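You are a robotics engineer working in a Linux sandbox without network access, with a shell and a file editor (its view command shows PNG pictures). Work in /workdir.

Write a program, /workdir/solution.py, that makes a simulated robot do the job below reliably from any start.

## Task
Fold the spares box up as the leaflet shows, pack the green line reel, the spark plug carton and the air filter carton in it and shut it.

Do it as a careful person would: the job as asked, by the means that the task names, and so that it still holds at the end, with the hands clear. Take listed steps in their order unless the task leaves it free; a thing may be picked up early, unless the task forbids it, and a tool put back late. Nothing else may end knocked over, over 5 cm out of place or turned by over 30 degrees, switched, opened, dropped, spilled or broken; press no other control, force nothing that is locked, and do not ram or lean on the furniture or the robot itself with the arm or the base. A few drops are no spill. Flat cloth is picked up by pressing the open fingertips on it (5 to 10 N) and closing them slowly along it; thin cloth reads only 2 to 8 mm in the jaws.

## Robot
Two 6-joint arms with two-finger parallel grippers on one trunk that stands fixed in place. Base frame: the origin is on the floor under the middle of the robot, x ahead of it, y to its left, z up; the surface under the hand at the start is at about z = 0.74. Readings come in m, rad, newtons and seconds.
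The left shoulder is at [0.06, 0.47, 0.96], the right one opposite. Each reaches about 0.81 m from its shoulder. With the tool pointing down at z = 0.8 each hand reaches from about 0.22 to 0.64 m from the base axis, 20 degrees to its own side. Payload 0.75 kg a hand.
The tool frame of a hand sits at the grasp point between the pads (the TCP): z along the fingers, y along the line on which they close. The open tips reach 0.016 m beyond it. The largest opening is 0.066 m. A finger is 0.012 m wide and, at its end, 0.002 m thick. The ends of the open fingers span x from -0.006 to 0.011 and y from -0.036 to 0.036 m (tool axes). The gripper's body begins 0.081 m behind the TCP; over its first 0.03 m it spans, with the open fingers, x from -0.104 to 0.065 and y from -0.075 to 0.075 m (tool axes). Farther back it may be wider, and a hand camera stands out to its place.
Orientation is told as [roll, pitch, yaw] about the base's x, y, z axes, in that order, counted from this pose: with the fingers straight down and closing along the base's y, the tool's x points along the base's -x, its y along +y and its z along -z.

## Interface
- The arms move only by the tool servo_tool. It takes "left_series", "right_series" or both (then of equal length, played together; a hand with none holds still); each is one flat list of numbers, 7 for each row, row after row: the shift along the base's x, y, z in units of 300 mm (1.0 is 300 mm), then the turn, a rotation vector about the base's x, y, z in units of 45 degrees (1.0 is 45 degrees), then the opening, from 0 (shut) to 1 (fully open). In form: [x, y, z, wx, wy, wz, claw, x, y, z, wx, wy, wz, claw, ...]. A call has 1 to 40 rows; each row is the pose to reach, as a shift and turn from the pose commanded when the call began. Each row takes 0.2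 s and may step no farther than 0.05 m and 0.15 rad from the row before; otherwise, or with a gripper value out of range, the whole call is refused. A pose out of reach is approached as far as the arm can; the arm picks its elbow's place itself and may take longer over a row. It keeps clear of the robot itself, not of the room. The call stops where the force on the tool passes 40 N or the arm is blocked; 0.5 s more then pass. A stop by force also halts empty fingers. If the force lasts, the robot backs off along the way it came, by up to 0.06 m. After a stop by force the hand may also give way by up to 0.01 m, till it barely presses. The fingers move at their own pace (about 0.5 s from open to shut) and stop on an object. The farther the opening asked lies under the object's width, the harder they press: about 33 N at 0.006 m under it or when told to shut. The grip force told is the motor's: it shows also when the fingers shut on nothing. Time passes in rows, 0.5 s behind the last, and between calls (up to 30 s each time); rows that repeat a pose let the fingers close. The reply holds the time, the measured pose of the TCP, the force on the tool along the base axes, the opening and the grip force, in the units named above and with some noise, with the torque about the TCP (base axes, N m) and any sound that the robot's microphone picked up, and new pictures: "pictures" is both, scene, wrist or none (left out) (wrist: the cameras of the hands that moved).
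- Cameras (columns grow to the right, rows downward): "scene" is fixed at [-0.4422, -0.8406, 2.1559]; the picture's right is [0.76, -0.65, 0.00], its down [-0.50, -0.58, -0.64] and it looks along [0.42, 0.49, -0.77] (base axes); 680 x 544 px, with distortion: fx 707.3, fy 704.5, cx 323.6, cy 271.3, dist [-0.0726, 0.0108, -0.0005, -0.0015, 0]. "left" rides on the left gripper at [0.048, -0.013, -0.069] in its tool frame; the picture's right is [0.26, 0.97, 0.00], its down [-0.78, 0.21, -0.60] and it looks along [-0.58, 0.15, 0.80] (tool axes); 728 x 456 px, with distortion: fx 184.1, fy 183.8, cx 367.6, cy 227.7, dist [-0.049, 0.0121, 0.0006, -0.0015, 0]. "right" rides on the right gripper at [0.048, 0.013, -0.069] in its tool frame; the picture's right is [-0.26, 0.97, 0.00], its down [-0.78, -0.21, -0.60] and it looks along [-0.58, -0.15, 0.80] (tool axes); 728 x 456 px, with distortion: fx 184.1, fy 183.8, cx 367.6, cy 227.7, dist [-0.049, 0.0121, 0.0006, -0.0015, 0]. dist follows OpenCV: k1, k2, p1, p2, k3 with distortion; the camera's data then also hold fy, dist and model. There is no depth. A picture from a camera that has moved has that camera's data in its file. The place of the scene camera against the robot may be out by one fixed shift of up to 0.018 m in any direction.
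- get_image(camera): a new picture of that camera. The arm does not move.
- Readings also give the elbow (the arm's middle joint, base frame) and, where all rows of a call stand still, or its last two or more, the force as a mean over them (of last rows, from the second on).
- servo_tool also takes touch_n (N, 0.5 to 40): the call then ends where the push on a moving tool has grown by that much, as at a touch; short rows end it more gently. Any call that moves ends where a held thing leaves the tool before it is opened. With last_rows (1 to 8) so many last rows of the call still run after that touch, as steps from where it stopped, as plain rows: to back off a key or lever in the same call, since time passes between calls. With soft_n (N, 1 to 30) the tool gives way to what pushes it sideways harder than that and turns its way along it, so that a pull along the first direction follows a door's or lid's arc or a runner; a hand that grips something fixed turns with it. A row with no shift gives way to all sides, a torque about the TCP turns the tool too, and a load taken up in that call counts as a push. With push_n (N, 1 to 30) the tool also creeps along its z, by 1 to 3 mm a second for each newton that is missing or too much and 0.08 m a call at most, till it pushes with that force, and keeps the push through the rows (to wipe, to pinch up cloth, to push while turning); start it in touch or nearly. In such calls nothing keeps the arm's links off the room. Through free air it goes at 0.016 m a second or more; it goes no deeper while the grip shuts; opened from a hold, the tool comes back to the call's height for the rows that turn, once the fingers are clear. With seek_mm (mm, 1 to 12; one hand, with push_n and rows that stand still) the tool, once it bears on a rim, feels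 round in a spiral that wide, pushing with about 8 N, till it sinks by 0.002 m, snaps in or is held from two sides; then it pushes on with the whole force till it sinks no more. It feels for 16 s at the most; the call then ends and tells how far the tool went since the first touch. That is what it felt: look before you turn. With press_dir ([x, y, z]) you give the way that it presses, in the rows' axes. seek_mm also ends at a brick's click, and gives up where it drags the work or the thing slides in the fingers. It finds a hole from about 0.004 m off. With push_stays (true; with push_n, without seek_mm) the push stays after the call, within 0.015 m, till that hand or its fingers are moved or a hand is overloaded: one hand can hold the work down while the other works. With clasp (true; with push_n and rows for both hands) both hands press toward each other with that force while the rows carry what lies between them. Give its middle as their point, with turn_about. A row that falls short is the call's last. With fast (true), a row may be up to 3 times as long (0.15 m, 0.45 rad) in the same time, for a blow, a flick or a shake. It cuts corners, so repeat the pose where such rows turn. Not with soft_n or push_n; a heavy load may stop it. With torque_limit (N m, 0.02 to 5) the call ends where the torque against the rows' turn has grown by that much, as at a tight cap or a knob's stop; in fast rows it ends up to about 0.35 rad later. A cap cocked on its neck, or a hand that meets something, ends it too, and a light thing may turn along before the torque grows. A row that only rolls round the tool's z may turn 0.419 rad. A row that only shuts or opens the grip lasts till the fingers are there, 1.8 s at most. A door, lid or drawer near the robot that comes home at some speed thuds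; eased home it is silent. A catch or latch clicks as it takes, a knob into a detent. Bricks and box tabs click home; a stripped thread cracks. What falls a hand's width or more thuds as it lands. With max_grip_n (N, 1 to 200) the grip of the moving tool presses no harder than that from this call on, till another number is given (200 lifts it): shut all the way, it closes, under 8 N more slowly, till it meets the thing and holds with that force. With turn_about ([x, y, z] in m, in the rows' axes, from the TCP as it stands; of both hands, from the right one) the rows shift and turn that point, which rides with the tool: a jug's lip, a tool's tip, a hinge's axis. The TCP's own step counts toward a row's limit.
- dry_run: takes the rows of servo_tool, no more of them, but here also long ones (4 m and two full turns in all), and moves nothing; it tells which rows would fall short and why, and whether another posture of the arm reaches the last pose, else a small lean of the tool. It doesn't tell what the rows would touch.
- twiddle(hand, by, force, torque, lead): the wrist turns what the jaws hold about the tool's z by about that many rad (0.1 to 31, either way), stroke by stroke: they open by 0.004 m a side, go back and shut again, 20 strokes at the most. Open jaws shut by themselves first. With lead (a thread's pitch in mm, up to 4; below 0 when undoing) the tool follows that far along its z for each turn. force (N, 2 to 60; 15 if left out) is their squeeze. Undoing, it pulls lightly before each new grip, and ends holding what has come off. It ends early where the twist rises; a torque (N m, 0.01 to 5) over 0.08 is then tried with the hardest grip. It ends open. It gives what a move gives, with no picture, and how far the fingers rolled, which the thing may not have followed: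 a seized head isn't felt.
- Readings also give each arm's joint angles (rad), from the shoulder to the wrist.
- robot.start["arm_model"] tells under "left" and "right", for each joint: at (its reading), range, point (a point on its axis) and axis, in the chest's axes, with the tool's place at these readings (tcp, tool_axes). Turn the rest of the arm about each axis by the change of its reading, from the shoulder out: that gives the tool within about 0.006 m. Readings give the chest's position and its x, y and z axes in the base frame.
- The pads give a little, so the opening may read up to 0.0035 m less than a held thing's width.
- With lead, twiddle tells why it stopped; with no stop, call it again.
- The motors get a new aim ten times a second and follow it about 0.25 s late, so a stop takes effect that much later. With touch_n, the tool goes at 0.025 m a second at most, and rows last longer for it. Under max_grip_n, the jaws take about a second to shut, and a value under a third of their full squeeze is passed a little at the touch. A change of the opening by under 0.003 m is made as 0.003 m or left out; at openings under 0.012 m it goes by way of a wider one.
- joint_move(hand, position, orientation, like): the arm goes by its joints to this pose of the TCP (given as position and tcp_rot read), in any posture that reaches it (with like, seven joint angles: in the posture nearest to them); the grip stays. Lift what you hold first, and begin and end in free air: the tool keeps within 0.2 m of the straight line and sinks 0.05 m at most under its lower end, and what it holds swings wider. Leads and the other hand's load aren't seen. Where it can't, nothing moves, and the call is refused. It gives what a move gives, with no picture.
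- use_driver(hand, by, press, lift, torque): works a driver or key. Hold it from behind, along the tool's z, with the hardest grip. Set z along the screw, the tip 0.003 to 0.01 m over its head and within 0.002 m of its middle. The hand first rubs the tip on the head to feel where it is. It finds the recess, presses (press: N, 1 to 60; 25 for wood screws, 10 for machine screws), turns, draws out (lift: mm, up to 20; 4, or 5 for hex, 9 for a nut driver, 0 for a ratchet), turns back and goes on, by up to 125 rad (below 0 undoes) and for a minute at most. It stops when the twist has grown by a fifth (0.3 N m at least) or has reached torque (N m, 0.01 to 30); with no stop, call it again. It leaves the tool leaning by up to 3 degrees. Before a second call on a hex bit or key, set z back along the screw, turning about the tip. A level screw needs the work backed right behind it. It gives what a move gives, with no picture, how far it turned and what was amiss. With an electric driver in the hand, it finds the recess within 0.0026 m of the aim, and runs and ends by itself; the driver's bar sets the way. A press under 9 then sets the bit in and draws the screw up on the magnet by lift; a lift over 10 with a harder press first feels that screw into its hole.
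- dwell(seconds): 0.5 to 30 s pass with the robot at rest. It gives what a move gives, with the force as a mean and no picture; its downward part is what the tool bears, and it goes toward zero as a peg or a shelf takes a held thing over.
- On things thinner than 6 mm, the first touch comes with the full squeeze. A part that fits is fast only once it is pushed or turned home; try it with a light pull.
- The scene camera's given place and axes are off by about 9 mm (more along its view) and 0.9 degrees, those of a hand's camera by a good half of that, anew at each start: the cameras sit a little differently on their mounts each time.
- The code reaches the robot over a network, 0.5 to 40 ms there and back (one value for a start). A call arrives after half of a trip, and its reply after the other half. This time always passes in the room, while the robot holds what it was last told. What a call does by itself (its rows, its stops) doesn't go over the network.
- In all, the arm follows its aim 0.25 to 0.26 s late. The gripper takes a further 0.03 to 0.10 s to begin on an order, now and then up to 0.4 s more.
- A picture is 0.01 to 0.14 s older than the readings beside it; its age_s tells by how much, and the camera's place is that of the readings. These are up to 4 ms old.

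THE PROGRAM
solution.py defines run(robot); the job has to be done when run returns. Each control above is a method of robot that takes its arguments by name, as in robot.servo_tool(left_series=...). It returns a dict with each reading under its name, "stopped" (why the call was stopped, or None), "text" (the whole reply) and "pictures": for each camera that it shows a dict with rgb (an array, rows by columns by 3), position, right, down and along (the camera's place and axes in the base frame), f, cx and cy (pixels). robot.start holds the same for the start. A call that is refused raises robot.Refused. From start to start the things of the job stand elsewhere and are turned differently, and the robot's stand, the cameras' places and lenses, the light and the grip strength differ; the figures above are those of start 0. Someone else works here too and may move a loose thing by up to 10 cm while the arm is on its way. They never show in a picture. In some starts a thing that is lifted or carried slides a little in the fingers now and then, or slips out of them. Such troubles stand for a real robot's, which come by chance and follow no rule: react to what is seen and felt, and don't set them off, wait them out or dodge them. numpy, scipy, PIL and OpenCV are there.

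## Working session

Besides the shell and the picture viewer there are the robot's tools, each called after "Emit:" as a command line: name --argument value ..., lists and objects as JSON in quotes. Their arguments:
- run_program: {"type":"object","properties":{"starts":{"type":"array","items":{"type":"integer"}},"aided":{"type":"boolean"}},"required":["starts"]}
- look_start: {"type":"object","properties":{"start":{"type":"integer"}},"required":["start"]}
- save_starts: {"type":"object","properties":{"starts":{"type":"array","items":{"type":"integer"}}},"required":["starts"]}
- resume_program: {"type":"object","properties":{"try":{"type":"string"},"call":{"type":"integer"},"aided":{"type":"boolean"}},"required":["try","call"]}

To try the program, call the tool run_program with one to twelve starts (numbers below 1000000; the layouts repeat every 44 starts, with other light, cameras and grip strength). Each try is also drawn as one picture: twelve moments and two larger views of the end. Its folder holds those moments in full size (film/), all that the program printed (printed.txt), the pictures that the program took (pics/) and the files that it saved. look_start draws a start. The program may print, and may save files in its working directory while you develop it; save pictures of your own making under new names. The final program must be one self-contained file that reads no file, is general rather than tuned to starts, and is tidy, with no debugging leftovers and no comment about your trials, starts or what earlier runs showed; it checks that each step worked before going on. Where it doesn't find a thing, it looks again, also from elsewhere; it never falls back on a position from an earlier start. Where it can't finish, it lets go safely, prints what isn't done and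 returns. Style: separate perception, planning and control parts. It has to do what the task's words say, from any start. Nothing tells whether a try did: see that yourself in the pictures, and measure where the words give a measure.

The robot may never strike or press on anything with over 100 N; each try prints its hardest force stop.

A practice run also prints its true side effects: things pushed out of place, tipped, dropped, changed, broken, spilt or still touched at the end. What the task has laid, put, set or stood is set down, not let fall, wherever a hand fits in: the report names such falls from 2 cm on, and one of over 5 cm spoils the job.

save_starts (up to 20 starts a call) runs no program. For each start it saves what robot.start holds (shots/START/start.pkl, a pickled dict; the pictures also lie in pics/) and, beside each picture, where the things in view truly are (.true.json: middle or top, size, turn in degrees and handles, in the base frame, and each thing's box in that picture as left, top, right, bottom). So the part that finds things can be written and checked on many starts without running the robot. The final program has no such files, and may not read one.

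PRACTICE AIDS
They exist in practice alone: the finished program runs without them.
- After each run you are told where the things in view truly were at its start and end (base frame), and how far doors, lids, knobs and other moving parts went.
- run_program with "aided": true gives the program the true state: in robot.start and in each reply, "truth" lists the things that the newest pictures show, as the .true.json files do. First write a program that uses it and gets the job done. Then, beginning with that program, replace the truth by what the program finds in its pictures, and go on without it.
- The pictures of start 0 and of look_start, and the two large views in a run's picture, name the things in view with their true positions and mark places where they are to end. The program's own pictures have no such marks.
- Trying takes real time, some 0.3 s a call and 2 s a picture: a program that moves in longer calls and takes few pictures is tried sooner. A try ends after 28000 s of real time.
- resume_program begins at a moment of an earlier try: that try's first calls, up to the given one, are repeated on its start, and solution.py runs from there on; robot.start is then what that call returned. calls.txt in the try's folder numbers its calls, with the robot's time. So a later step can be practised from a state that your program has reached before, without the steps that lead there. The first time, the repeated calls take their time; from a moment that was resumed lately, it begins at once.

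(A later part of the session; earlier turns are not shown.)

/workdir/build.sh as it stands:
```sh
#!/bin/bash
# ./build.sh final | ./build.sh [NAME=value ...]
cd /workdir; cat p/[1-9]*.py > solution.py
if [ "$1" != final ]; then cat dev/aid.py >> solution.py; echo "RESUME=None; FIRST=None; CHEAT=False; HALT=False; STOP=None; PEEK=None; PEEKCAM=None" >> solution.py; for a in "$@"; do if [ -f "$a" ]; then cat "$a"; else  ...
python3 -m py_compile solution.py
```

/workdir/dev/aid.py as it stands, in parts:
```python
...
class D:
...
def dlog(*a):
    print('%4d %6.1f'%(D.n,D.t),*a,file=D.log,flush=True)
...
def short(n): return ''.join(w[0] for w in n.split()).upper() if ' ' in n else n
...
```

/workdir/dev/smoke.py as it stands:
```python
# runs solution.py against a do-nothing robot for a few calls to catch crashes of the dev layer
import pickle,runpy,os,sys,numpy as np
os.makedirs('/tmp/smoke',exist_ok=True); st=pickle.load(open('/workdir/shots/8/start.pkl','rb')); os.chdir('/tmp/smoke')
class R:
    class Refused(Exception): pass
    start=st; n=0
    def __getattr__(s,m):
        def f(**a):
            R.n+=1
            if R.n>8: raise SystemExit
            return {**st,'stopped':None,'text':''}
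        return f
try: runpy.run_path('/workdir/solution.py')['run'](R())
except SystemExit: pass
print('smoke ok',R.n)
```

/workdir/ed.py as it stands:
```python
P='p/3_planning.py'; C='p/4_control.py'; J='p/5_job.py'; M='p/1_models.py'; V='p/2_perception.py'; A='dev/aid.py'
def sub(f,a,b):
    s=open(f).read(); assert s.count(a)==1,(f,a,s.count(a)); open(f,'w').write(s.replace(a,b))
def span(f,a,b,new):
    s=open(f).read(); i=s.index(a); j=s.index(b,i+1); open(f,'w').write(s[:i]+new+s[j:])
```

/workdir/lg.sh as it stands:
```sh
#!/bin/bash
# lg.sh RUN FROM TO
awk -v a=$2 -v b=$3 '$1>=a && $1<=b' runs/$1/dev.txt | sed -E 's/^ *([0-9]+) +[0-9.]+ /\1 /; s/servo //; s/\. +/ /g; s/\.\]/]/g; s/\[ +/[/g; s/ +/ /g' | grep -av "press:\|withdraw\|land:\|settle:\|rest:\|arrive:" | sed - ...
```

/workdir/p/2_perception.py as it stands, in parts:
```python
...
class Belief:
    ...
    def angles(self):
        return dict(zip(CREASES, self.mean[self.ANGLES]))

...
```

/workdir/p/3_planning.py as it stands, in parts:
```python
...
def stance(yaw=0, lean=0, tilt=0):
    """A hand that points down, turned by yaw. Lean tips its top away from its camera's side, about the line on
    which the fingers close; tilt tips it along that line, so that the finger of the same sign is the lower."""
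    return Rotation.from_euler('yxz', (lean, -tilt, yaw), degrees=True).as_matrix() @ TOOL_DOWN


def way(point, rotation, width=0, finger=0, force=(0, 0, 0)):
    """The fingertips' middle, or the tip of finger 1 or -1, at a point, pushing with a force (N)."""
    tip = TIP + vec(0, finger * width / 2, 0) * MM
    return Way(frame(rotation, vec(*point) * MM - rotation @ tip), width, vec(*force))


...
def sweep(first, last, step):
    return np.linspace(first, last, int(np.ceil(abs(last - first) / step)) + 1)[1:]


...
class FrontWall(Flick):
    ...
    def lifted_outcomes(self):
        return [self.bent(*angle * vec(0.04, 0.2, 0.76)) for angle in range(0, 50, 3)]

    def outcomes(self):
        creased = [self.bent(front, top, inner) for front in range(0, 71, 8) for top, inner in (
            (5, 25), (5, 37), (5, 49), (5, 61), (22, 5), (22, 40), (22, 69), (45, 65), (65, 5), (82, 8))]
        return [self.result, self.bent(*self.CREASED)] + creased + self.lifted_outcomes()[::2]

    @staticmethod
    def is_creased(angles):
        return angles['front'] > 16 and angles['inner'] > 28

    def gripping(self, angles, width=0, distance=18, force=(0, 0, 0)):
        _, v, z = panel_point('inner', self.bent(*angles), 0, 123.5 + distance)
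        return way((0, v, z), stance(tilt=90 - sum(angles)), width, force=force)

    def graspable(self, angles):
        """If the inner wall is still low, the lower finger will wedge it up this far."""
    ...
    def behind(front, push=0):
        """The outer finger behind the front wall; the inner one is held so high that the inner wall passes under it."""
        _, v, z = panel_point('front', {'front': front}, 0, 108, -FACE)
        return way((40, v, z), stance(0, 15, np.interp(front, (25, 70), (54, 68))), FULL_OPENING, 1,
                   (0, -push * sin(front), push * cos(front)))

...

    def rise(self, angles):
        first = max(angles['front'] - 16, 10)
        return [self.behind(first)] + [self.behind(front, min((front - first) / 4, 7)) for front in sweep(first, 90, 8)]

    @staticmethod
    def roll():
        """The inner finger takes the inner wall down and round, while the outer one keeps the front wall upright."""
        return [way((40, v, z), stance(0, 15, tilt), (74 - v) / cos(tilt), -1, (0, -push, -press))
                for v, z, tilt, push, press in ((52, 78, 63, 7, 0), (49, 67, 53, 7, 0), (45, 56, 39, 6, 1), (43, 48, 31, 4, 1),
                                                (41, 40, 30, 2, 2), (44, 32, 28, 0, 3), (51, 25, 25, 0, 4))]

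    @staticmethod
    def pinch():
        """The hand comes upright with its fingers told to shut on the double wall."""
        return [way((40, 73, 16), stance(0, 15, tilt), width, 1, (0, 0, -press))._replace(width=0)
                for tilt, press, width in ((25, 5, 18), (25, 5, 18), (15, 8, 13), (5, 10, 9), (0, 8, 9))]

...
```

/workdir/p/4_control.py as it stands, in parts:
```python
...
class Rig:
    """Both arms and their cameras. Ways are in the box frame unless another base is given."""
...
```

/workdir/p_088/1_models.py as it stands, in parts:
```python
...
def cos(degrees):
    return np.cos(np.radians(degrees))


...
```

```bash
cd /workdir && ./lg.sh 090_start41 230 300; grep -a "^ 24[0-4]" runs/090_start41/dev.txt | cut -c1-330; ls runs/090_start41/film | head -20
```

```text
231 roll_front:2048>crease_front:2034 l n7 w30.2 F[-3 1 2] tip[2 137 16] H[2 3 23] front=1 inner=7 top=23
232 crease_front:2035>set_fingers:1641 l n3 w2.0 F[-4 -0 4] tip[3 135 17] H[1 5 20] front=-0 inner=16 top=30
233 roll_front:2048>crease_front:2037 l n37 w2.0 F[-3 12 5] tip[3 91 63] H[2 2 23] front=50 inner=32 top=29
234 dwell nt:2048>crease_front:2038>dwell:1568 H[-0 1 24] 
235 roll_front:2048>crease_front:2041 l n10 w33.9 F[1 -0 -3] tip[-2 107 96] H[2 2 22] front=25 inner=41 top=23
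237 look l (0.387, 0.034, -11.0, 0) err [-9.6 5.3 -0.4] front 31/25 top 5/23 inner 49/41 NS 86/82
241 roll_front:2051 l n31 w26.0 F[-8 8 22] tip[44 55 44] H[0 3 23] FS=82 FFE=113 front=93 inner=57 top=37 NFE=112
242 roll_front:2053 l n12 w0.0 F[-4 6 6] tip[47 59 53] H[-1 -1 3] FS=86 FFE=102 front=91 inner=45 top=43 NS=86 NFE=102
242 STOP roll_front:2053 row 12 (left hand): the held thing left the tool; the commanded pose is no
242 stopped in row 12 (left hand): the held thing left the tool; the commanded pose is now the measured one
243 roll_front:2053 l n1 w0.0 F[2 -2 25] tip[48 57 50] r n1 w59.9 F[3 5 14] tip[4 -43 4] FFE=98 inner=50 top=58 NFE=98
244 roll_front:2054>set_fingers:1641 l n2 w0.0 F[2 -0 24] tip[49 57 51] H[2 5 13] 
244 TROUBLE ding the front 0 the front wall is not pinched double fold:1972>roll_front:2055
244 front@205 69s 0.388 0.033 -12 FS=86 FFE=98 front=91 inner=50 top=58 NS=86 NFE=98
244 END t=402 pics=5
 240  390.5 servo roll_front:2050>settle:1635 l n1 w63.8 F[ 6. -2. -3.] tip[ 40. 104.  34.] H[ 1.  2. 23.]  
 241  397.3 servo roll_front:2051 l n31 w26.0 F[-8.  8. 22.] tip[44. 55. 44.] H[ 0.  3. 23.]  FS=82 FFE=113 front=93 inner=57 top=37 NFE=112
 242  400.6 servo roll_front:2053 l n12 w0.0 F[-4.  6.  6.] tip[47. 59. 53.] H[-1. -1.  3.]  FS=86 FFE=102 front=91 inner=45 top=43 NS=86 NFE=102
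 242  400.6 STOP roll_front:2053 row 12 (left hand): the held thing left the tool; the commanded pose is no
 242  400.6 stopped in row 12 (left hand): the held thing left the tool; the commanded pose is now the measured one
 243  401.5 servo roll_front:2053 l n1 w0.0 F[ 2. -2. 25.] tip[48. 57. 50.] r n1 w59.9 F[ 3.  5. 14.] tip[  4. -43.   4.]   FFE=98 inner=50 top=58 NFE=98
 244  402.4 servo roll_front:2054>set_fingers:1641 l n2 w0.0 F[ 2. -0. 24.] tip[49. 57. 51.] H[ 2.  5. 13.]  
 244  402.4 TROUBLE ding the front 0 the front wall is not pinched double fold:1972>roll_front:2055
 244  402.4 front@205 69s 0.388 0.033 -12 FS=86 FFE=98 front=91 inner=50 top=58 NS=86 NFE=98
 244  402.4 END t=402 pics=5
00_333s.png
01_333s.png
02_352s.png
03_352s.png
04_352s.png
05_370s.png
06_370s.png
07_390s.png
08_390s.png
09_390s.png
10_402s.png
11_402s.png
```

View /workdir/runs/090_start41/film.png

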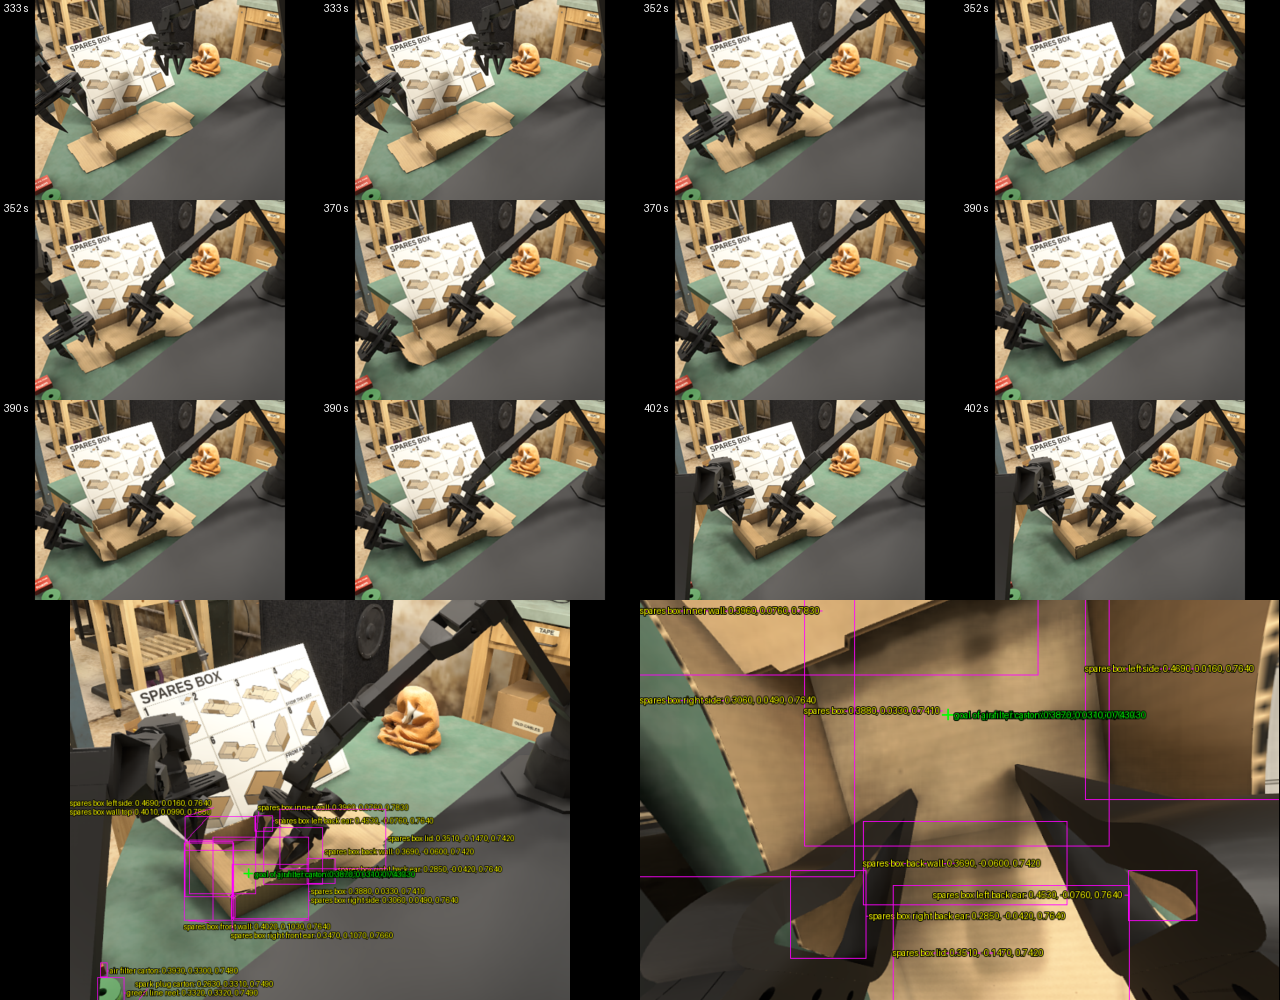

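```bash
cd /workdir && cat > dev/split.py <<'E'
_move=Rig.move
def move(s,ways,*a,**k):
    if k.get('loose') and len(ways.get('left',()))>5 and 'right' not in ways:
        W=ways['left']; cuts=[0]+[c for c in SPLIT(len(W))]+[len(W)]
        for i,j in zip(cuts,cuts[1:]):
            _move(s,{'left':W[i:j]},*a,**k); dlog('   split',j-len(W),' '.join('%s=%.0f'%(short(n),D.ang[n]) for n in('front','top','inner','far front ear','near front ear','far side','near side')))
    else: _move(s,ways,*a,**k)
Rig.move=move
SPLIT=lambda n:[n-11,n-9]+list(range(n-8,n))
E
./build.sh HALT=True "RESUME='087'" "STOP='back ear'" dev/split.py; ./lg.sh 087_start41 225 330 | grep -a "roll_front\|==\|TROUBLE" | cut -c1-150
```

```text
231 roll_front:2014>crease_front:2000 l n7 w30.2 F[-0 0 2] tip[4 137 18] front=1 inner=7 top=27
233 roll_front:2014>crease_front:2003 l n34 w2.0 F[-0 12 4] tip[3 92 62] front=52 inner=26 top=32
235 roll_front:2014>crease_front:2007 l n10 w33.9 F[0 -0 -2] tip[-3 109 96] front=26 inner=34 top=27
241 roll_front:2017 l n24 w26.3 F[-12 18 26] tip[53 79 44] FFE=88 front=60 inner=62 top=49 NS=84 NFE=88
242 roll_front:2019 l n12 w5.9 F[-3 4 25] tip[53 63 46] FS=90 FFE=90 front=91 inner=129 top=36 NS=90 NFE=90
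243 roll_front:2020>set_fingers:1609 l n2 w6.4 F[-2 4 24] tip[54 64 45] inner=127 top=39
243 TROUBLE ding the front 0 the front wall is not pinched double fold:1938>roll_front:2021
250 == folding the front 1
284 roll_front:2017 l n19 w40.0 F[-10 12 14] tip[43 67 30] FS=90 FFE=96 front=61 inner=129 top=-10 NS=90 NFE=96
285 roll_front:2019 l n12 w41.7 F[-6 7 9] tip[44 71 19] FS=92 FFE=111 front=64 inner=116 top=6 NS=92 NFE=114
286 roll_front:2020>set_fingers:1609 l n2 w41.7 F[1 1 9] tip[44 70 19] FFE=105 inner=113 top=8
286 TROUBLE ding the front 1 the front wall is not pinched double fold:1938>roll_front:2021
293 == folding the front 2
311 roll_front:2017 l n20 w25.8 F[-4 2 7] tip[45 63 27] FS=85 FFE=90 front=90 inner=117 top=20 NS=85 NFE=90
312 roll_front:2019 l n12 w8.1 F[-3 2 8] tip[46 69 24] FS=87 front=91 inner=122 top=57 NS=87
313 roll_front:2020>set_fingers:1609 l n2 w8.1 F[-4 3 9] tip[45 70 23] inner=121 top=58
314 roll_front:2023>let_go:1643 r n9 w59.4 F[-0 -0 -2] tip[-1 -46 91] inner=120 top=59
320 roll_front:2024>latch_front:2038 r n7 w0.0 F[-5 -9 16] tip[-56 64 47] inner=119 top=61
321 roll_front:2024>latch_front:2038 r n3 w0.0 F[-1 -0 16] tip[-56 65 48] 
322 roll_front:2024>latch_front:2038 r n3 w0.0 F[-4 -6 19] tip[-55 64 48] 
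323 roll_front:2024>latch_front:2038 r n3 w0.0 F[-3 -5 21] tip[-56 64 47] 
324 roll_front:2024>latch_front:2038 r n3 w0.0 F[0 5 28] tip[-55 64 47] 
325 roll_front:2024>latch_front:2038 r n3 w0.0 F[-1 3 30] tip[-56 64 47] 
326 roll_front:2024>latch_front:2038 r n3 w0.0 F[-4 -4 31] tip[-56 64 47] top=62
327 roll_front:2024>latch_front:2038 r n3 w0.0 F[-2 -1 34] tip[-55 63 46] inner=116 top=64
329 roll_front:2024>latch_front:2043 r n9 w0.0 F[0 0 -3] tip[-54 68 85] front=88 inner=101 top=57
```

Emit:
resume_program --try "087_start41" --call 205 --aided true

```text
start 41: the program ran to its end; ended at 439 s after 69 calls; force stops 0; side effects: none; picture: runs/091_start41/film.png
truly, at the start (base frame, m): spares box middle [0.333, -0.122, 0.741], turned 174.0 degrees; green line reel middle [0.235, 0.107, 0.749], turned -84.0 degrees; spares box inside top [0.333, -0.123, 0.743], turned 174.0 degrees; spark plug carton middle [0.3, 0.1, 0.749], turned -94.0 degrees; air filter carton middle [0.441, 0.15, 0.748], turned -98.0 degrees; spares box left side middle [0.437, -0.132, 0.741], turned to 0.0 degrees (shut 90.0, open 0.0); spares box leaflet middle [0.587, -0.162, 0.873], turned -92.0 degrees; spares box left back ear middle [0.428, -0.225, 0.741], turned to 0.0 degrees (shut 90.0, open 0.0); spares box back wall middle [0.324, -0.215, 0.741], turned to -0.0 degrees (shut 90.0, open 0.0); spares box left front ear middle [0.446, -0.035, 0.741], turned to -0.0 degrees (shut 90.0, open 0.0); spares box front wall middle [0.343, -0.028, 0.741], turned to -0.0 degrees (shut 90.0, open 0.0); spares box wall top middle [0.345, -0.002, 0.741], turned to -0.0 degrees (shut 90.0, open 0.0); spares box right side middle [0.23, -0.111, 0.741],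 turned to 0.0 degrees (shut 90.0, open 0.0); spares box inner wall middle [0.348, 0.023, 0.741], turned to 0.0 degrees (shut 90.0, open 0.0); spares box left lid wing middle [0.409, -0.316, 0.741], turned to 0.0 degrees (shut 90.0, open 0.0); spares box lid middle [0.315, -0.304, 0.741], turned to -0.0 degrees (shut 90.0, open 0.0)
truly, at the end (base frame, m): spares box middle [0.389, 0.039, 0.742], turned 169.0 degrees; green line reel middle [0.332, 0.332, 0.749], turned -84.0 degrees; spares box inside top [0.388, 0.037, 0.743], turned 169.0 degrees; spark plug carton middle [0.263, 0.331, 0.749], turned -94.0 degrees; air filter carton middle [0.393, 0.33, 0.748], turned -99.0 degrees; spares box wall top middle [0.402, 0.106, 0.786], turned to 91.1 degrees (shut 90.0, open 0.0); spares box right front ear middle [0.35, 0.116, 0.764], turned to 89.6 degrees (shut 90.0, open 0.0); spares box lid middle [0.353, -0.141, 0.741], turned to 0.3 degrees (shut 90.0, open 0.0); spares box lid flap middle [0.337, -0.224, 0.742], turned to 0.0 degrees (shut 90.0, open 0.0); spares box front wall middle [0.403, 0.109, 0.764], turned to 89.3 degrees (shut 90.0, open 0.0); spares box left lid wing middle [0.445, -0.162, 0.742], turned to 0.1 degrees (shut 90.0, open 0.0); spares box inner wall middle [0.401, 0.102, 0.764], turned to 88.0 degrees (shut 90.0, open 0.0); spares box left back ear middle [0.454, -0.069, 0.764], turned to -6.8 degrees (shut 90.0, open 0.0); spares box left front ear middle [0.454, 0.096, 0.764], turned to 89.6 degrees (shut 90.0, open 0.0); spares box leaflet middle [0.587, -0.162, 0.873], turned -92.0 degrees; spares box back wall middle [0.371, -0.054, 0.742], turned to -0.3 degrees (shut 90.0, open 0.0)
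truly, parts that move: spares box left side turns from 90 (shut) to 0 (open) degrees: 0 at the start, 0 to 89.5 on the way, 89.5 at the end; spares box left back ear turns from 90 (shut) to 0 (open) degrees: 0 at the start, -6.8 to 0 on the way, -6.8 at the end; spares box back wall turns from 90 (shut) to 0 (open) degrees: -0 at the start, -0.8 to 0.1 on the way, -0.3 at the end; spares box left front ear turns from 90 (shut) to 0 (open) degrees: -0 at the start, -0 to 102.8 on the way, 89.6 at the end; spares box front wall turns from 90 (shut) to 0 (open) degrees: -0 at the start, -0 to 91.7 on the way, 89.3 at the end; spares box wall top turns from 90 (shut) to 0 (open) degrees: -0 at the start, -0.1 to 92.1 on the way, 91.1 at the end; spares box right side turns from 90 (shut) to 0 (open) degrees: 0 at the start, 0 to 89.5 on the way, 89.5 at the end; spares box inner wall turns from 90 (shut) to 0 (open) degrees: 0 at the start, 0 to 122.5 on the way, 88 at the end
087_start41
resumed ('folding the front', 0) 333.4 333.4
262 heard click, click
274 front@205 105s 0.389 0.039 -11 FS=90 FFE=90 front=89 inner=88 top=91 NS=90
274 END t=438 pics=8
```

```bash
cd /workdir && ./lg.sh 091_start41 230 275
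```

```text
231 roll_front:2048>crease_front:2034 l n7 w30.2 F[-2 1 2] tip[-0 138 16] H[2 4 23] front=1 top=8
232 crease_front:2035>set_fingers:1641 l n3 w2.0 F[-2 -1 2] tip[1 137 16] H[1 4 23] inner=36 top=10
233 roll_front:2048>crease_front:2037 l n37 w2.0 F[-5 14 7] tip[2 92 63] H[2 3 23] front=55 inner=45 top=11
234 dwell nt:2048>crease_front:2038>dwell:1568 H[-1 1 25] front=56 inner=44
235 roll_front:2048>crease_front:2041 l n10 w33.9 F[-1 1 -3] tip[-2 109 96] H[2 2 23] front=28 inner=50 top=8
237 look l (0.389, 0.038, -11.0, 0) err [-9.1 3.1 0.1] top 5/8
241 roll_front:2051 l n13 w64.4 F[-4 4 1] tip[36 69 66] H[0 4 23] front=74
241 split -11 front=74 top=8 inner=50 FFE=87 NFE=88 FS=83 NS=82
242 roll_front:2051 l n2 w64.1 F[-2 5 2] tip[37 62 72] H[-0 2 23] FFE=89 front=87 NFE=89
242 split -9 front=87 top=8 inner=50 FFE=89 NFE=89 FS=83 NS=82
243 roll_front:2051 l n1 w64.1 F[-4 7 3] tip[37 59 73] H[-1 1 25] FFE=91 front=91 NFE=91
243 split -8 front=91 top=8 inner=50 FFE=91 NFE=91 FS=83 NS=82
244 roll_front:2051 l n1 w64.1 F[-5 8 2] tip[39 59 71] H[-0 -0 25] 
244 split -7 front=91 top=8 inner=50 FFE=91 NFE=91 FS=83 NS=82
245 roll_front:2051 l n2 w49.0 F[1 5 -2] tip[37 59 57] H[0 0 25] FFE=103 front=92 NFE=102
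245 split -6 front=92 top=8 inner=50 FFE=103 NFE=102 FS=83 NS=82
246 roll_front:2051 l n2 w41.7 F[2 4 -2] tip[37 57 51] H[-1 0 26] FFE=101 NFE=100
246 split -5 front=92 top=8 inner=50 FFE=101 NFE=100 FS=83 NS=82
247 roll_front:2051 l n3 w38.9 F[1 5 0] tip[38 55 48] H[0 1 25] inner=65 top=12
247 split -4 front=92 top=12 inner=65 FFE=101 NFE=100 FS=83 NS=82
248 roll_front:2051 l n2 w36.1 F[-3 6 4] tip[39 55 45] H[0 1 24] inner=74 top=14
248 split -3 front=92 top=14 inner=74 FFE=101 NFE=100 FS=83 NS=82
249 roll_front:2051 l n2 w39.5 F[-4 3 4] tip[39 54 35] H[-0 1 24] FFE=94 inner=90 top=16 NFE=94
249 split -2 front=91 top=16 inner=90 FFE=94 NFE=94 FS=83 NS=82
250 roll_front:2051 l n2 w35.6 F[-4 2 6] tip[40 57 30] H[-0 3 24] FFE=92 inner=103 top=19 NFE=92
250 split -1 front=91 top=19 inner=103 FFE=92 NFE=92 FS=83 NS=82
251 roll_front:2051 l n1 w26.9 F[-5 4 11] tip[40 58 29] H[1 2 23] FS=84 FFE=90 front=89 inner=111 top=21 NS=84 NFE=90
251 split 0 front=89 top=21 inner=111 FFE=90 NFE=90 FS=84 NS=84
252 roll_front:2053 l n12 w8.1 F[-4 3 13] tip[40 65 25] H[-0 2 24] FS=87 front=91 inner=122 top=56 NS=87
253 roll_front:2054>set_fingers:1641 l n2 w8.7 F[3 -2 14] tip[40 65 25] H[1 1 24] inner=120 top=58
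254 roll_front:2057>let_go:1675 r n9 w59.9 F[-0 -0 -3] tip[7 -47 93] inner=119 top=60
256 look r (0.389, 0.038, -11.0, 0) err [-8.9 5 0.2] FS 84/88 FFE 86/90 NFE 86/90
260 roll_front:2058>latch_front:2072 r n7 w0.0 F[-1 -4 16] tip[-55 66 52] inner=118 top=62
261 roll_front:2058>latch_front:2072 r n3 w0.0 F[-3 -7 18] tip[-56 65 50] inner=111 top=69
262 roll_front:2058>latch_front:2072 r n3 w0.0 F[-4 -5 20] tip[-55 65 50] click, click back=-0 inner=100 top=81
262 heard click, click
263 latch_front:2073>set_fingers:1641 l n3 w23.8 F[-1 1 1] tip[39 68 11] inner=98
264 roll_front:2058>latch_front:2076 r n3 w0.0 F[-2 -2 25] tip[-55 64 50] 
265 roll_front:2058>latch_front:2076 r n3 w0.0 F[0 2 27] tip[-55 64 49] inner=94 top=86
266 roll_front:2058>latch_front:2076 r n3 w0.0 F[-0 2 30] tip[-55 64 49] inner=88 top=92
267 roll_front:2058>latch_front:2077 r n8 w0.0 F[1 1 -4] tip[-55 66 83] top=91
269 latch_front:2079>lift:1686 l n5 w23.8 F[-0 1 -2] tip[33 72 67] 
270 joint latch_front:2079>lift:1688>jump:1649 l n0 w23.8 F[7 -5 -1] tip[33 71 68] 
274 look lr (0.389, 0.039, -11.0, 0) err [-4.9 1.3 -0.2] front 90/89 top 90/91 inner 90/88 FFE 86/90 NFE 85/90
274 front@205 105s 0.389 0.039 -11 FS=90 FFE=90 front=89 inner=88 top=91 NS=90
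274 == folding the far back ear 0
274 END t=438 pics=8
```

```bash
cd /workdir && python3 - <<'E'
from ed import *
span(P,"    def rise(self, angles):","    @staticmethod\n    def pinch():",'''    def rise(self, angles):
        """Short of upright, where the wall would lever the ears inward and under the inner wall."""
        first = max(angles['front'] - 16, 10)
        return [self.behind(first)] + [self.behind(front, min((front - first) / 6, 4)) for front in sweep(first, 78, 8)]

    @staticmethod
    def roll():
        """The inner finger takes the inner wall down and round, while the outer one keeps the front wall up."""
        return [way((40, v, z), stance(0, 15, tilt), (outer - v) / cos(tilt), -1, (0, -push, -press))
                for v, z, tilt, outer, push, press in (
                    (58, 78, 62, 81, 4, 0), (54, 67, 51, 81, 3, 0), (49, 56, 37, 80, 3, 1), (44, 48, 31, 78, 2, 1),
                    (41, 40, 30, 76, 0, 2), (44, 32, 28, 74, 0, 3), (51, 25, 25, 74, 0, 4))]

''')
E
./build.sh HALT=True "RESUME='090_start41'" FIRST=235 "STOP='back ear'" dev/split.py
```

```text
(no output)
```

Emit:
resume_program --try "090_start41" --call 235 --aided true

```text
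start 41: the program ran to its end; ended at 509 s after 86 calls; force stops 0; side effects: none; picture: runs/092_start41/film.png
truly, at the start (base frame, m): spares box middle [0.333, -0.122, 0.741], turned 174.0 degrees; green line reel middle [0.235, 0.107, 0.749], turned -84.0 degrees; spares box inside top [0.333, -0.123, 0.743], turned 174.0 degrees; spark plug carton middle [0.3, 0.1, 0.749], turned -94.0 degrees; air filter carton middle [0.441, 0.15, 0.748], turned -98.0 degrees; spares box left side middle [0.437, -0.132, 0.741], turned to 0.0 degrees (shut 90.0, open 0.0); spares box leaflet middle [0.587, -0.162, 0.873], turned -92.0 degrees; spares box left back ear middle [0.428, -0.225, 0.741], turned to 0.0 degrees (shut 90.0, open 0.0); spares box back wall middle [0.324, -0.215, 0.741], turned to -0.0 degrees (shut 90.0, open 0.0); spares box left front ear middle [0.446, -0.035, 0.741], turned to -0.0 degrees (shut 90.0, open 0.0); spares box front wall middle [0.343, -0.028, 0.741], turned to -0.0 degrees (shut 90.0, open 0.0); spares box wall top middle [0.345, -0.002, 0.741], turned to -0.0 degrees (shut 90.0, open 0.0); spares box right side middle [0.23, -0.111, 0.741], turned to 0.0 degrees (shut 90.0, open 0.0); spares box inner wall middle [0.348, 0.023, 0.741], turned to 0.0 degrees (shut 90.0, open 0.0); spares box left lid wing middle [0.409, -0.316, 0.741], turned to 0.0 degrees (shut 90.0, open 0.0); spares box lid middle [0.315, -0.304, 0.741], turned to -0.0 degrees (shut 90.0, open 0.0)
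truly, at the end (base frame, m): spares box middle [0.372, 0.025, 0.742], turned 169.0 degrees; green line reel middle [0.332, 0.332, 0.749], turned -84.0 degrees; spares box inside top [0.372, 0.024, 0.743], turned 169.0 degrees; spark plug carton middle [0.263, 0.331, 0.749], turned -94.0 degrees; air filter carton middle [0.393, 0.33, 0.748], turned -99.0 degrees; spares box wall top middle [0.385, 0.093, 0.787], turned to 89.9 degrees (shut 90.0, open 0.0); spares box right front ear middle [0.333, 0.102, 0.764], turned to 89.6 degrees (shut 90.0, open 0.0); spares box lid middle [0.339, -0.155, 0.742], turned to 0.2 degrees (shut 90.0, open 0.0); spares box front wall middle [0.385, 0.096, 0.764], turned to 89.3 degrees (shut 90.0, open 0.0); spares box lid flap middle [0.324, -0.238, 0.742], turned to 0.0 degrees (shut 90.0, open 0.0); spares box inner wall middle [0.384, 0.089, 0.764], turned to 89.2 degrees (shut 90.0, open 0.0); spares box left lid wing middle [0.431, -0.175, 0.742], turned to 0.1 degrees (shut 90.0, open 0.0); spares box left front ear middle [0.437, 0.083, 0.764], turned to 89.6 degrees (shut 90.0, open 0.0); spares box left back ear middle [0.439, -0.082, 0.764], turned to -6.8 degrees (shut 90.0, open 0.0); spares box back wall middle [0.355, -0.067, 0.742], turned to -0.2 degrees (shut 90.0, open 0.0); spares box right lid wing middle [0.246, -0.14, 0.742], turned to 0.1 degrees (shut 90.0, open 0.0)
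truly, parts that move: spares box left side turns from 90 (shut) to 0 (open) degrees: 0 at the start, 0 to 89.4 on the way, 89.4 at the end; spares box left back ear turns from 90 (shut) to 0 (open) degrees: 0 at the start, -6.8 to 0 on the way, -6.8 at the end; spares box back wall turns from 90 (shut) to 0 (open) degrees: -0 at the start, -0.7 to 0.1 on the way, -0.2 at the end; spares box left front ear turns from 90 (shut) to 0 (open) degrees: -0 at the start, -0 to 90.4 on the way, 89.6 at the end; spares box front wall turns from 90 (shut) to 0 (open) degrees: -0 at the start, -0 to 90.6 on the way, 89.3 at the end; spares box wall top turns from 90 (shut) to 0 (open) degrees: -0 at the start, -0.1 to 91 on the way, 89.9 at the end; spares box right side turns from 90 (shut) to 0 (open) degrees: 0 at the start, 0 to 89.4 on the way, 89.4 at the end; spares box inner wall turns from 90 (shut) to 0 (open) degrees: 0 at the start, 0 to 121.5 on the way, 89.2 at the end
090_start41
resumed ('folding the front', 0) 333.4 383.4
247 off [-6.  2.  0.] inner 4/41 top 62/23
263 drag to 0.355 0.020 -6 err [12.  3. -4.]
309 heard click, click
321 front@243 113s 0.372 0.025 -11 FS=89 FFE=90 front=89 inner=89 top=90 NS=89
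321 END t=509 pics=12
```

```bash
cd /workdir && ./lg.sh 092_start41 244 322 | cut -c1-150
```

```text
247 look lr (0.378, 0.022, -12.0, 0) err [-6.4 2 0.3] front 18/24 top 62/23 inner 4/41
247 off [-6 2 0] inner 4/41 top 62/23
249 look l (0.378, 0.022, -12.0, 0) err [-5.8 2.2 0.2] front 19/24 top 61/23 inner 4/41
251 look r (0.378, 0.022, -12.0, 0) err [-5.8 2.8 0.2] front 19/24 top 61/23 inner 4/41 FS 86/83
256 drag:2228>drag:1937 l n4 w0.0 F[0 -2 16] tip[-2 2 0] r n4 w0.0 F[2 -2 15] tip[-2 -166 3] 
257 drag:2228>drag:1948 l n4 w0.0 F[7 -2 9] tip[-14 0 1] r n4 w0.0 F[1 6 8] tip[-3 -174 3] 
258 drag:2228>drag:1948 l n1 w0.0 F[6 1 8] tip[-19 -3 2] r n1 w0.0 F[-2 0 4] tip[-2 -174 4] 
259 drag:1949>let_go:1677 l n7 w0.0 F[-1 -0 -4] tip[-18 0 72] r n7 w0.0 F[0 -0 -3] tip[-4 -172 77] 
263 look lr (0.373, 0.021, -10.0, 0) err [-6.4 2 -0.5] front 19/24 top 61/23 inner 4/41
263 drag to 0.355 0.020 -6 err [12 3 -4]
265 look r (0.373, 0.021, -10.0, 0) err [-7.5 2 -0.4] front 19/24 inner 4/41 FS 86/83
273 look l (0.375, 0.024, -11.0, 0) err [-5.4 -0.2 0.4] front 20/24 top 61/23 inner 4/41 FS 86/83
277 roll_front:2050>crease_front:2036 l n8 w30.2 F[4 -3 -2] tip[-0 117 38] H[3 2 23] inner=44
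278 crease_front:2037>set_fingers:1643 l n3 w1.7 F[4 -3 -1] tip[0 118 38] H[2 2 23] inner=40 top=22
279 roll_front:2050>crease_front:2039 l n40 w2.0 F[-5 -3 8] tip[-2 120 17] H[3 4 21] front=-0 inner=89 top=17
280 roll_front:2050>crease_front:2039 l n14 w2.0 F[-3 10 4] tip[-2 87 64] H[2 2 23] front=65 inner=26 top=18
281 dwell nt:2050>crease_front:2040>dwell:1570 H[2 1 24] front=66
282 roll_front:2050>crease_front:2043 l n10 w33.9 F[-0 0 -3] tip[-2 108 100] H[2 2 24] front=34 inner=42
284 look l (0.373, 0.026, -10.0, 0) err [-10.3 -2.4 -0.6] top 5/18 inner 49/42 NS 85/82
287 roll_front:2053 l n10 w66.1 F[-0 1 0] tip[40 80 55] H[1 1 23] front=55
287 split -11 front=55 top=18 inner=42 FFE=86 NFE=88 FS=83 NS=82
288 roll_front:2053 l n2 w66.1 F[-4 5 1] tip[39 75 60] H[2 0 25] front=67
288 split -9 front=67 top=18 inner=42 FFE=86 NFE=88 FS=83 NS=82
289 roll_front:2053 l n1 w66.1 F[-4 5 0] tip[40 72 64] H[1 1 23] FFE=87 front=76
289 split -8 front=76 top=18 inner=42 FFE=87 NFE=88 FS=83 NS=82
290 roll_front:2053 l n1 w66.1 F[-5 6 1] tip[40 70 66] H[2 0 24] FFE=88 front=81
290 split -7 front=81 top=18 inner=42 FFE=88 NFE=88 FS=83 NS=82
291 roll_front:2053 l n2 w48.7 F[1 4 -4] tip[39 70 53] H[1 2 24] 
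291 split -6 front=80 top=18 inner=42 FFE=88 NFE=88 FS=83 NS=82
292 roll_front:2053 l n2 w42.8 F[-0 3 -2] tip[41 68 50] H[1 2 23] front=82 inner=49 top=21
292 split -5 front=82 top=21 inner=49 FFE=88 NFE=88 FS=83 NS=82
293 roll_front:2053 l n3 w38.9 F[1 3 -1] tip[40 63 45] H[1 1 23] FFE=89 front=86 inner=62 top=27 NFE=89
293 split -4 front=86 top=27 inner=62 FFE=89 NFE=89 FS=83 NS=82
294 roll_front:2053 l n2 w38.9 F[-6 4 3] tip[41 60 41] H[2 2 24] front=88 inner=66 top=30 NFE=90
294 split -3 front=88 top=30 inner=66 FFE=90 NFE=90 FS=83 NS=82
295 roll_front:2053 l n2 w39.2 F[-5 4 4] tip[41 61 33] H[1 1 22] front=88 inner=78 top=35
295 split -2 front=88 top=35 inner=78 FFE=89 NFE=90 FS=83 NS=82
296 roll_front:2053 l n2 w33.3 F[-6 6 10] tip[41 61 29] H[3 3 22] FFE=90 front=89 inner=90 top=33 NFE=90
296 split -1 front=89 top=33 inner=90 FFE=90 NFE=90 FS=83 NS=83
297 roll_front:2053 l n1 w28.0 F[-7 6 13] tip[42 63 27] H[1 3 22] FFE=89 inner=100 NS=83 NFE=89
297 split 0 front=88 top=33 inner=100 FFE=89 NFE=89 FS=84 NS=83
298 roll_front:2055 l n12 w7.8 F[-7 8 14] tip[42 70 23] H[2 1 23] FS=88 FFE=90 front=91 inner=122 top=58 NS=88 NFE=90
299 roll_front:2056>set_fingers:1643 l n2 w8.4 F[-7 9 13] tip[43 71 22] H[1 1 22] inner=120 top=59
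300 roll_front:2059>let_go:1677 r n8 w59.4 F[0 -1 -2] tip[0 -42 92] inner=119 top=60
302 look r (0.372, 0.025, -10.0, 0) err [-8.8 3.6 -0.6] FS 85/88 FFE 86/90 NFE 85/90
306 roll_front:2060>latch_front:2074 r n6 w0.0 F[-2 -3 14] tip[-55 65 49] 
307 roll_front:2060>latch_front:2074 r n3 w0.0 F[0 -0 18] tip[-55 65 50] inner=118 top=62
308 roll_front:2060>latch_front:2074 r n3 w0.0 F[-2 -4 20] tip[-56 65 49] inner=114 top=66
309 roll_front:2060>latch_front:2074 r n3 w0.0 F[-0 1 22] tip[-55 64 48] click, click FS=89 inner=99 top=81 NS=89
309 heard click, click
310 latch_front:2075>set_fingers:1643 l n3 w23.8 F[0 -2 4] tip[41 66 9] inner=98
311 roll_front:2060>latch_front:2078 r n3 w0.0 F[-0 -1 24] tip[-56 64 47] inner=96 top=83
312 roll_front:2060>latch_front:2078 r n3 w0.0 F[-3 -4 25] tip[-55 63 46] inner=91 top=90
313 roll_front:2060>latch_front:2078 r n3 w0.0 F[0 5 30] tip[-55 63 46] inner=90 top=91
314 roll_front:2060>latch_front:2079 r n8 w0.0 F[-0 0 -2] tip[-57 67 88] front=89 top=90
316 latch_front:2081>lift:1688 l n5 w23.8 F[-0 0 -2] tip[34 69 65] 
317 joint latch_front:2081>lift:1690>jump:1651 l n0 w23.8 F[2 -1 -1] tip[34 68 66] 
321 look lr (0.372, 0.025, -11.0, 0) err [-4.2 1.9 0.4] front 89/89 top 90/90 inner 90/89 FFE 86/90 NFE 85/90
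321 front@243 113s 0.372 0.025 -11 FS=89 FFE=90 front=89 inner=89 top=90 NS=89
321 == folding the far back ear 0
321 END t=509 pics=12
```

```bash
cd /workdir && ./build.sh HALT=True CHEAT=True "RESUME='090_start41'" FIRST=235 "STOP='back ear'"
```

```text
(no output)
```

Emit:
resume_program --try "090_start41" --call 235 --aided true

```text
start 41: the program ran to its end; ended at 483 s after 70 calls; force stops 0; side effects: none; picture: runs/093_start41/film.png
truly, at the start (base frame, m): spares box middle [0.333, -0.122, 0.741], turned 174.0 degrees; green line reel middle [0.235, 0.107, 0.749], turned -84.0 degrees; spares box inside top [0.333, -0.123, 0.743], turned 174.0 degrees; spark plug carton middle [0.3, 0.1, 0.749], turned -94.0 degrees; air filter carton middle [0.441, 0.15, 0.748], turned -98.0 degrees; spares box left side middle [0.437, -0.132, 0.741], turned to 0.0 degrees (shut 90.0, open 0.0); spares box leaflet middle [0.587, -0.162, 0.873], turned -92.0 degrees; spares box left back ear middle [0.428, -0.225, 0.741], turned to 0.0 degrees (shut 90.0, open 0.0); spares box back wall middle [0.324, -0.215, 0.741], turned to -0.0 degrees (shut 90.0, open 0.0); spares box left front ear middle [0.446, -0.035, 0.741], turned to -0.0 degrees (shut 90.0, open 0.0); spares box front wall middle [0.343, -0.028, 0.741], turned to -0.0 degrees (shut 90.0, open 0.0); spares box wall top middle [0.345, -0.002, 0.741], turned to -0.0 degrees (shut 90.0, open 0.0); spares box right side middle [0.23, -0.111, 0.741], turned to 0.0 degrees (shut 90.0, open 0.0); spares box inner wall middle [0.348, 0.023, 0.741], turned to 0.0 degrees (shut 90.0, open 0.0); spares box left lid wing middle [0.409, -0.316, 0.741], turned to 0.0 degrees (shut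 90.0, open 0.0); spares box lid middle [0.315, -0.304, 0.741], turned to -0.0 degrees (shut 90.0, open 0.0)
truly, at the end (base frame, m): spares box middle [0.374, 0.025, 0.742], turned 169.0 degrees; green line reel middle [0.332, 0.332, 0.749], turned -84.0 degrees; spares box inside top [0.373, 0.024, 0.743], turned 169.0 degrees; spark plug carton middle [0.263, 0.331, 0.749], turned -94.0 degrees; air filter carton middle [0.393, 0.33, 0.748], turned -99.0 degrees; spares box wall top middle [0.386, 0.093, 0.786], turned to 91.5 degrees (shut 90.0, open 0.0); spares box right front ear middle [0.334, 0.102, 0.764], turned to 89.6 degrees (shut 90.0, open 0.0); spares box lid middle [0.34, -0.155, 0.741], turned to 0.0 degrees (shut 90.0, open 0.0); spares box lid flap middle [0.324, -0.238, 0.742], turned to 0.0 degrees (shut 90.0, open 0.0); spares box front wall middle [0.387, 0.096, 0.764], turned to 89.3 degrees (shut 90.0, open 0.0); spares box left lid wing middle [0.432, -0.175, 0.742], turned to 0.1 degrees (shut 90.0, open 0.0); spares box inner wall middle [0.386, 0.089, 0.764], turned to 87.6 degrees (shut 90.0, open 0.0); spares box left back ear middle [0.44, -0.082, 0.764], turned to -6.8 degrees (shut 90.0, open 0.0); spares box left front ear middle [0.438, 0.083, 0.764], turned to 89.6 degrees (shut 90.0, open 0.0); spares box back wall middle [0.356, -0.067, 0.742], turned to -0.0 degrees (shut 90.0, open 0.0); spares box right lid wing middle [0.247, -0.14, 0.742], turned to 0.1 degrees (shut 90.0, open 0.0)
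truly, parts that move: spares box left side turns from 90 (shut) to 0 (open) degrees: 0 at the start, 0 to 89.6 on the way, 89.6 at the end; spares box left back ear turns from 90 (shut) to 0 (open) degrees: 0 at the start, -6.8 to 0 on the way, -6.8 at the end; spares box back wall turns from 90 (shut) to 0 (open) degrees: -0 at the start, -0.6 to -0 on the way, -0 at the end; spares box left front ear turns from 90 (shut) to 0 (open) degrees: -0 at the start, -0 to 90.1 on the way, 89.6 at the end; spares box front wall turns from 90 (shut) to 0 (open) degrees: -0 at the start, -0 to 90.7 on the way, 89.3 at the end; spares box wall top turns from 90 (shut) to 0 (open) degrees: -0 at the start, -0 to 92.2 on the way, 91.5 at the end; spares box right side turns from 90 (shut) to 0 (open) degrees: 0 at the start, 0 to 89.6 on the way, 89.6 at the end; spares box inner wall turns from 90 (shut) to 0 (open) degrees: 0 at the start, 0 to 120.1 on the way, 87.6 at the end
090_start41
resumed ('folding the front', 0) 333.4 383.4
247 off [-6.  2.  0.] top 62/23 inner 4/41
263 drag to 0.355 0.020 -6 err [12.  4. -4.]
277 STOP roll_front:2053 row 28 (left hand): the held thing left the tool; the commanded pose is no
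294 heard click, click
305 front@243 87s 0.374 0.025 -11 FS=90 FFE=90 front=89 inner=88 top=92 NS=90
305 END t=483 pics=11
```

```bash
cd /workdir && cp -r p p_093 && ./build.sh && timeout 500 python3 dev/smoke.py 2>&1 | tail -3
```

```text
8 finding the bo@0 0s  
8 END t=0 pics=2
smoke ok 9
```

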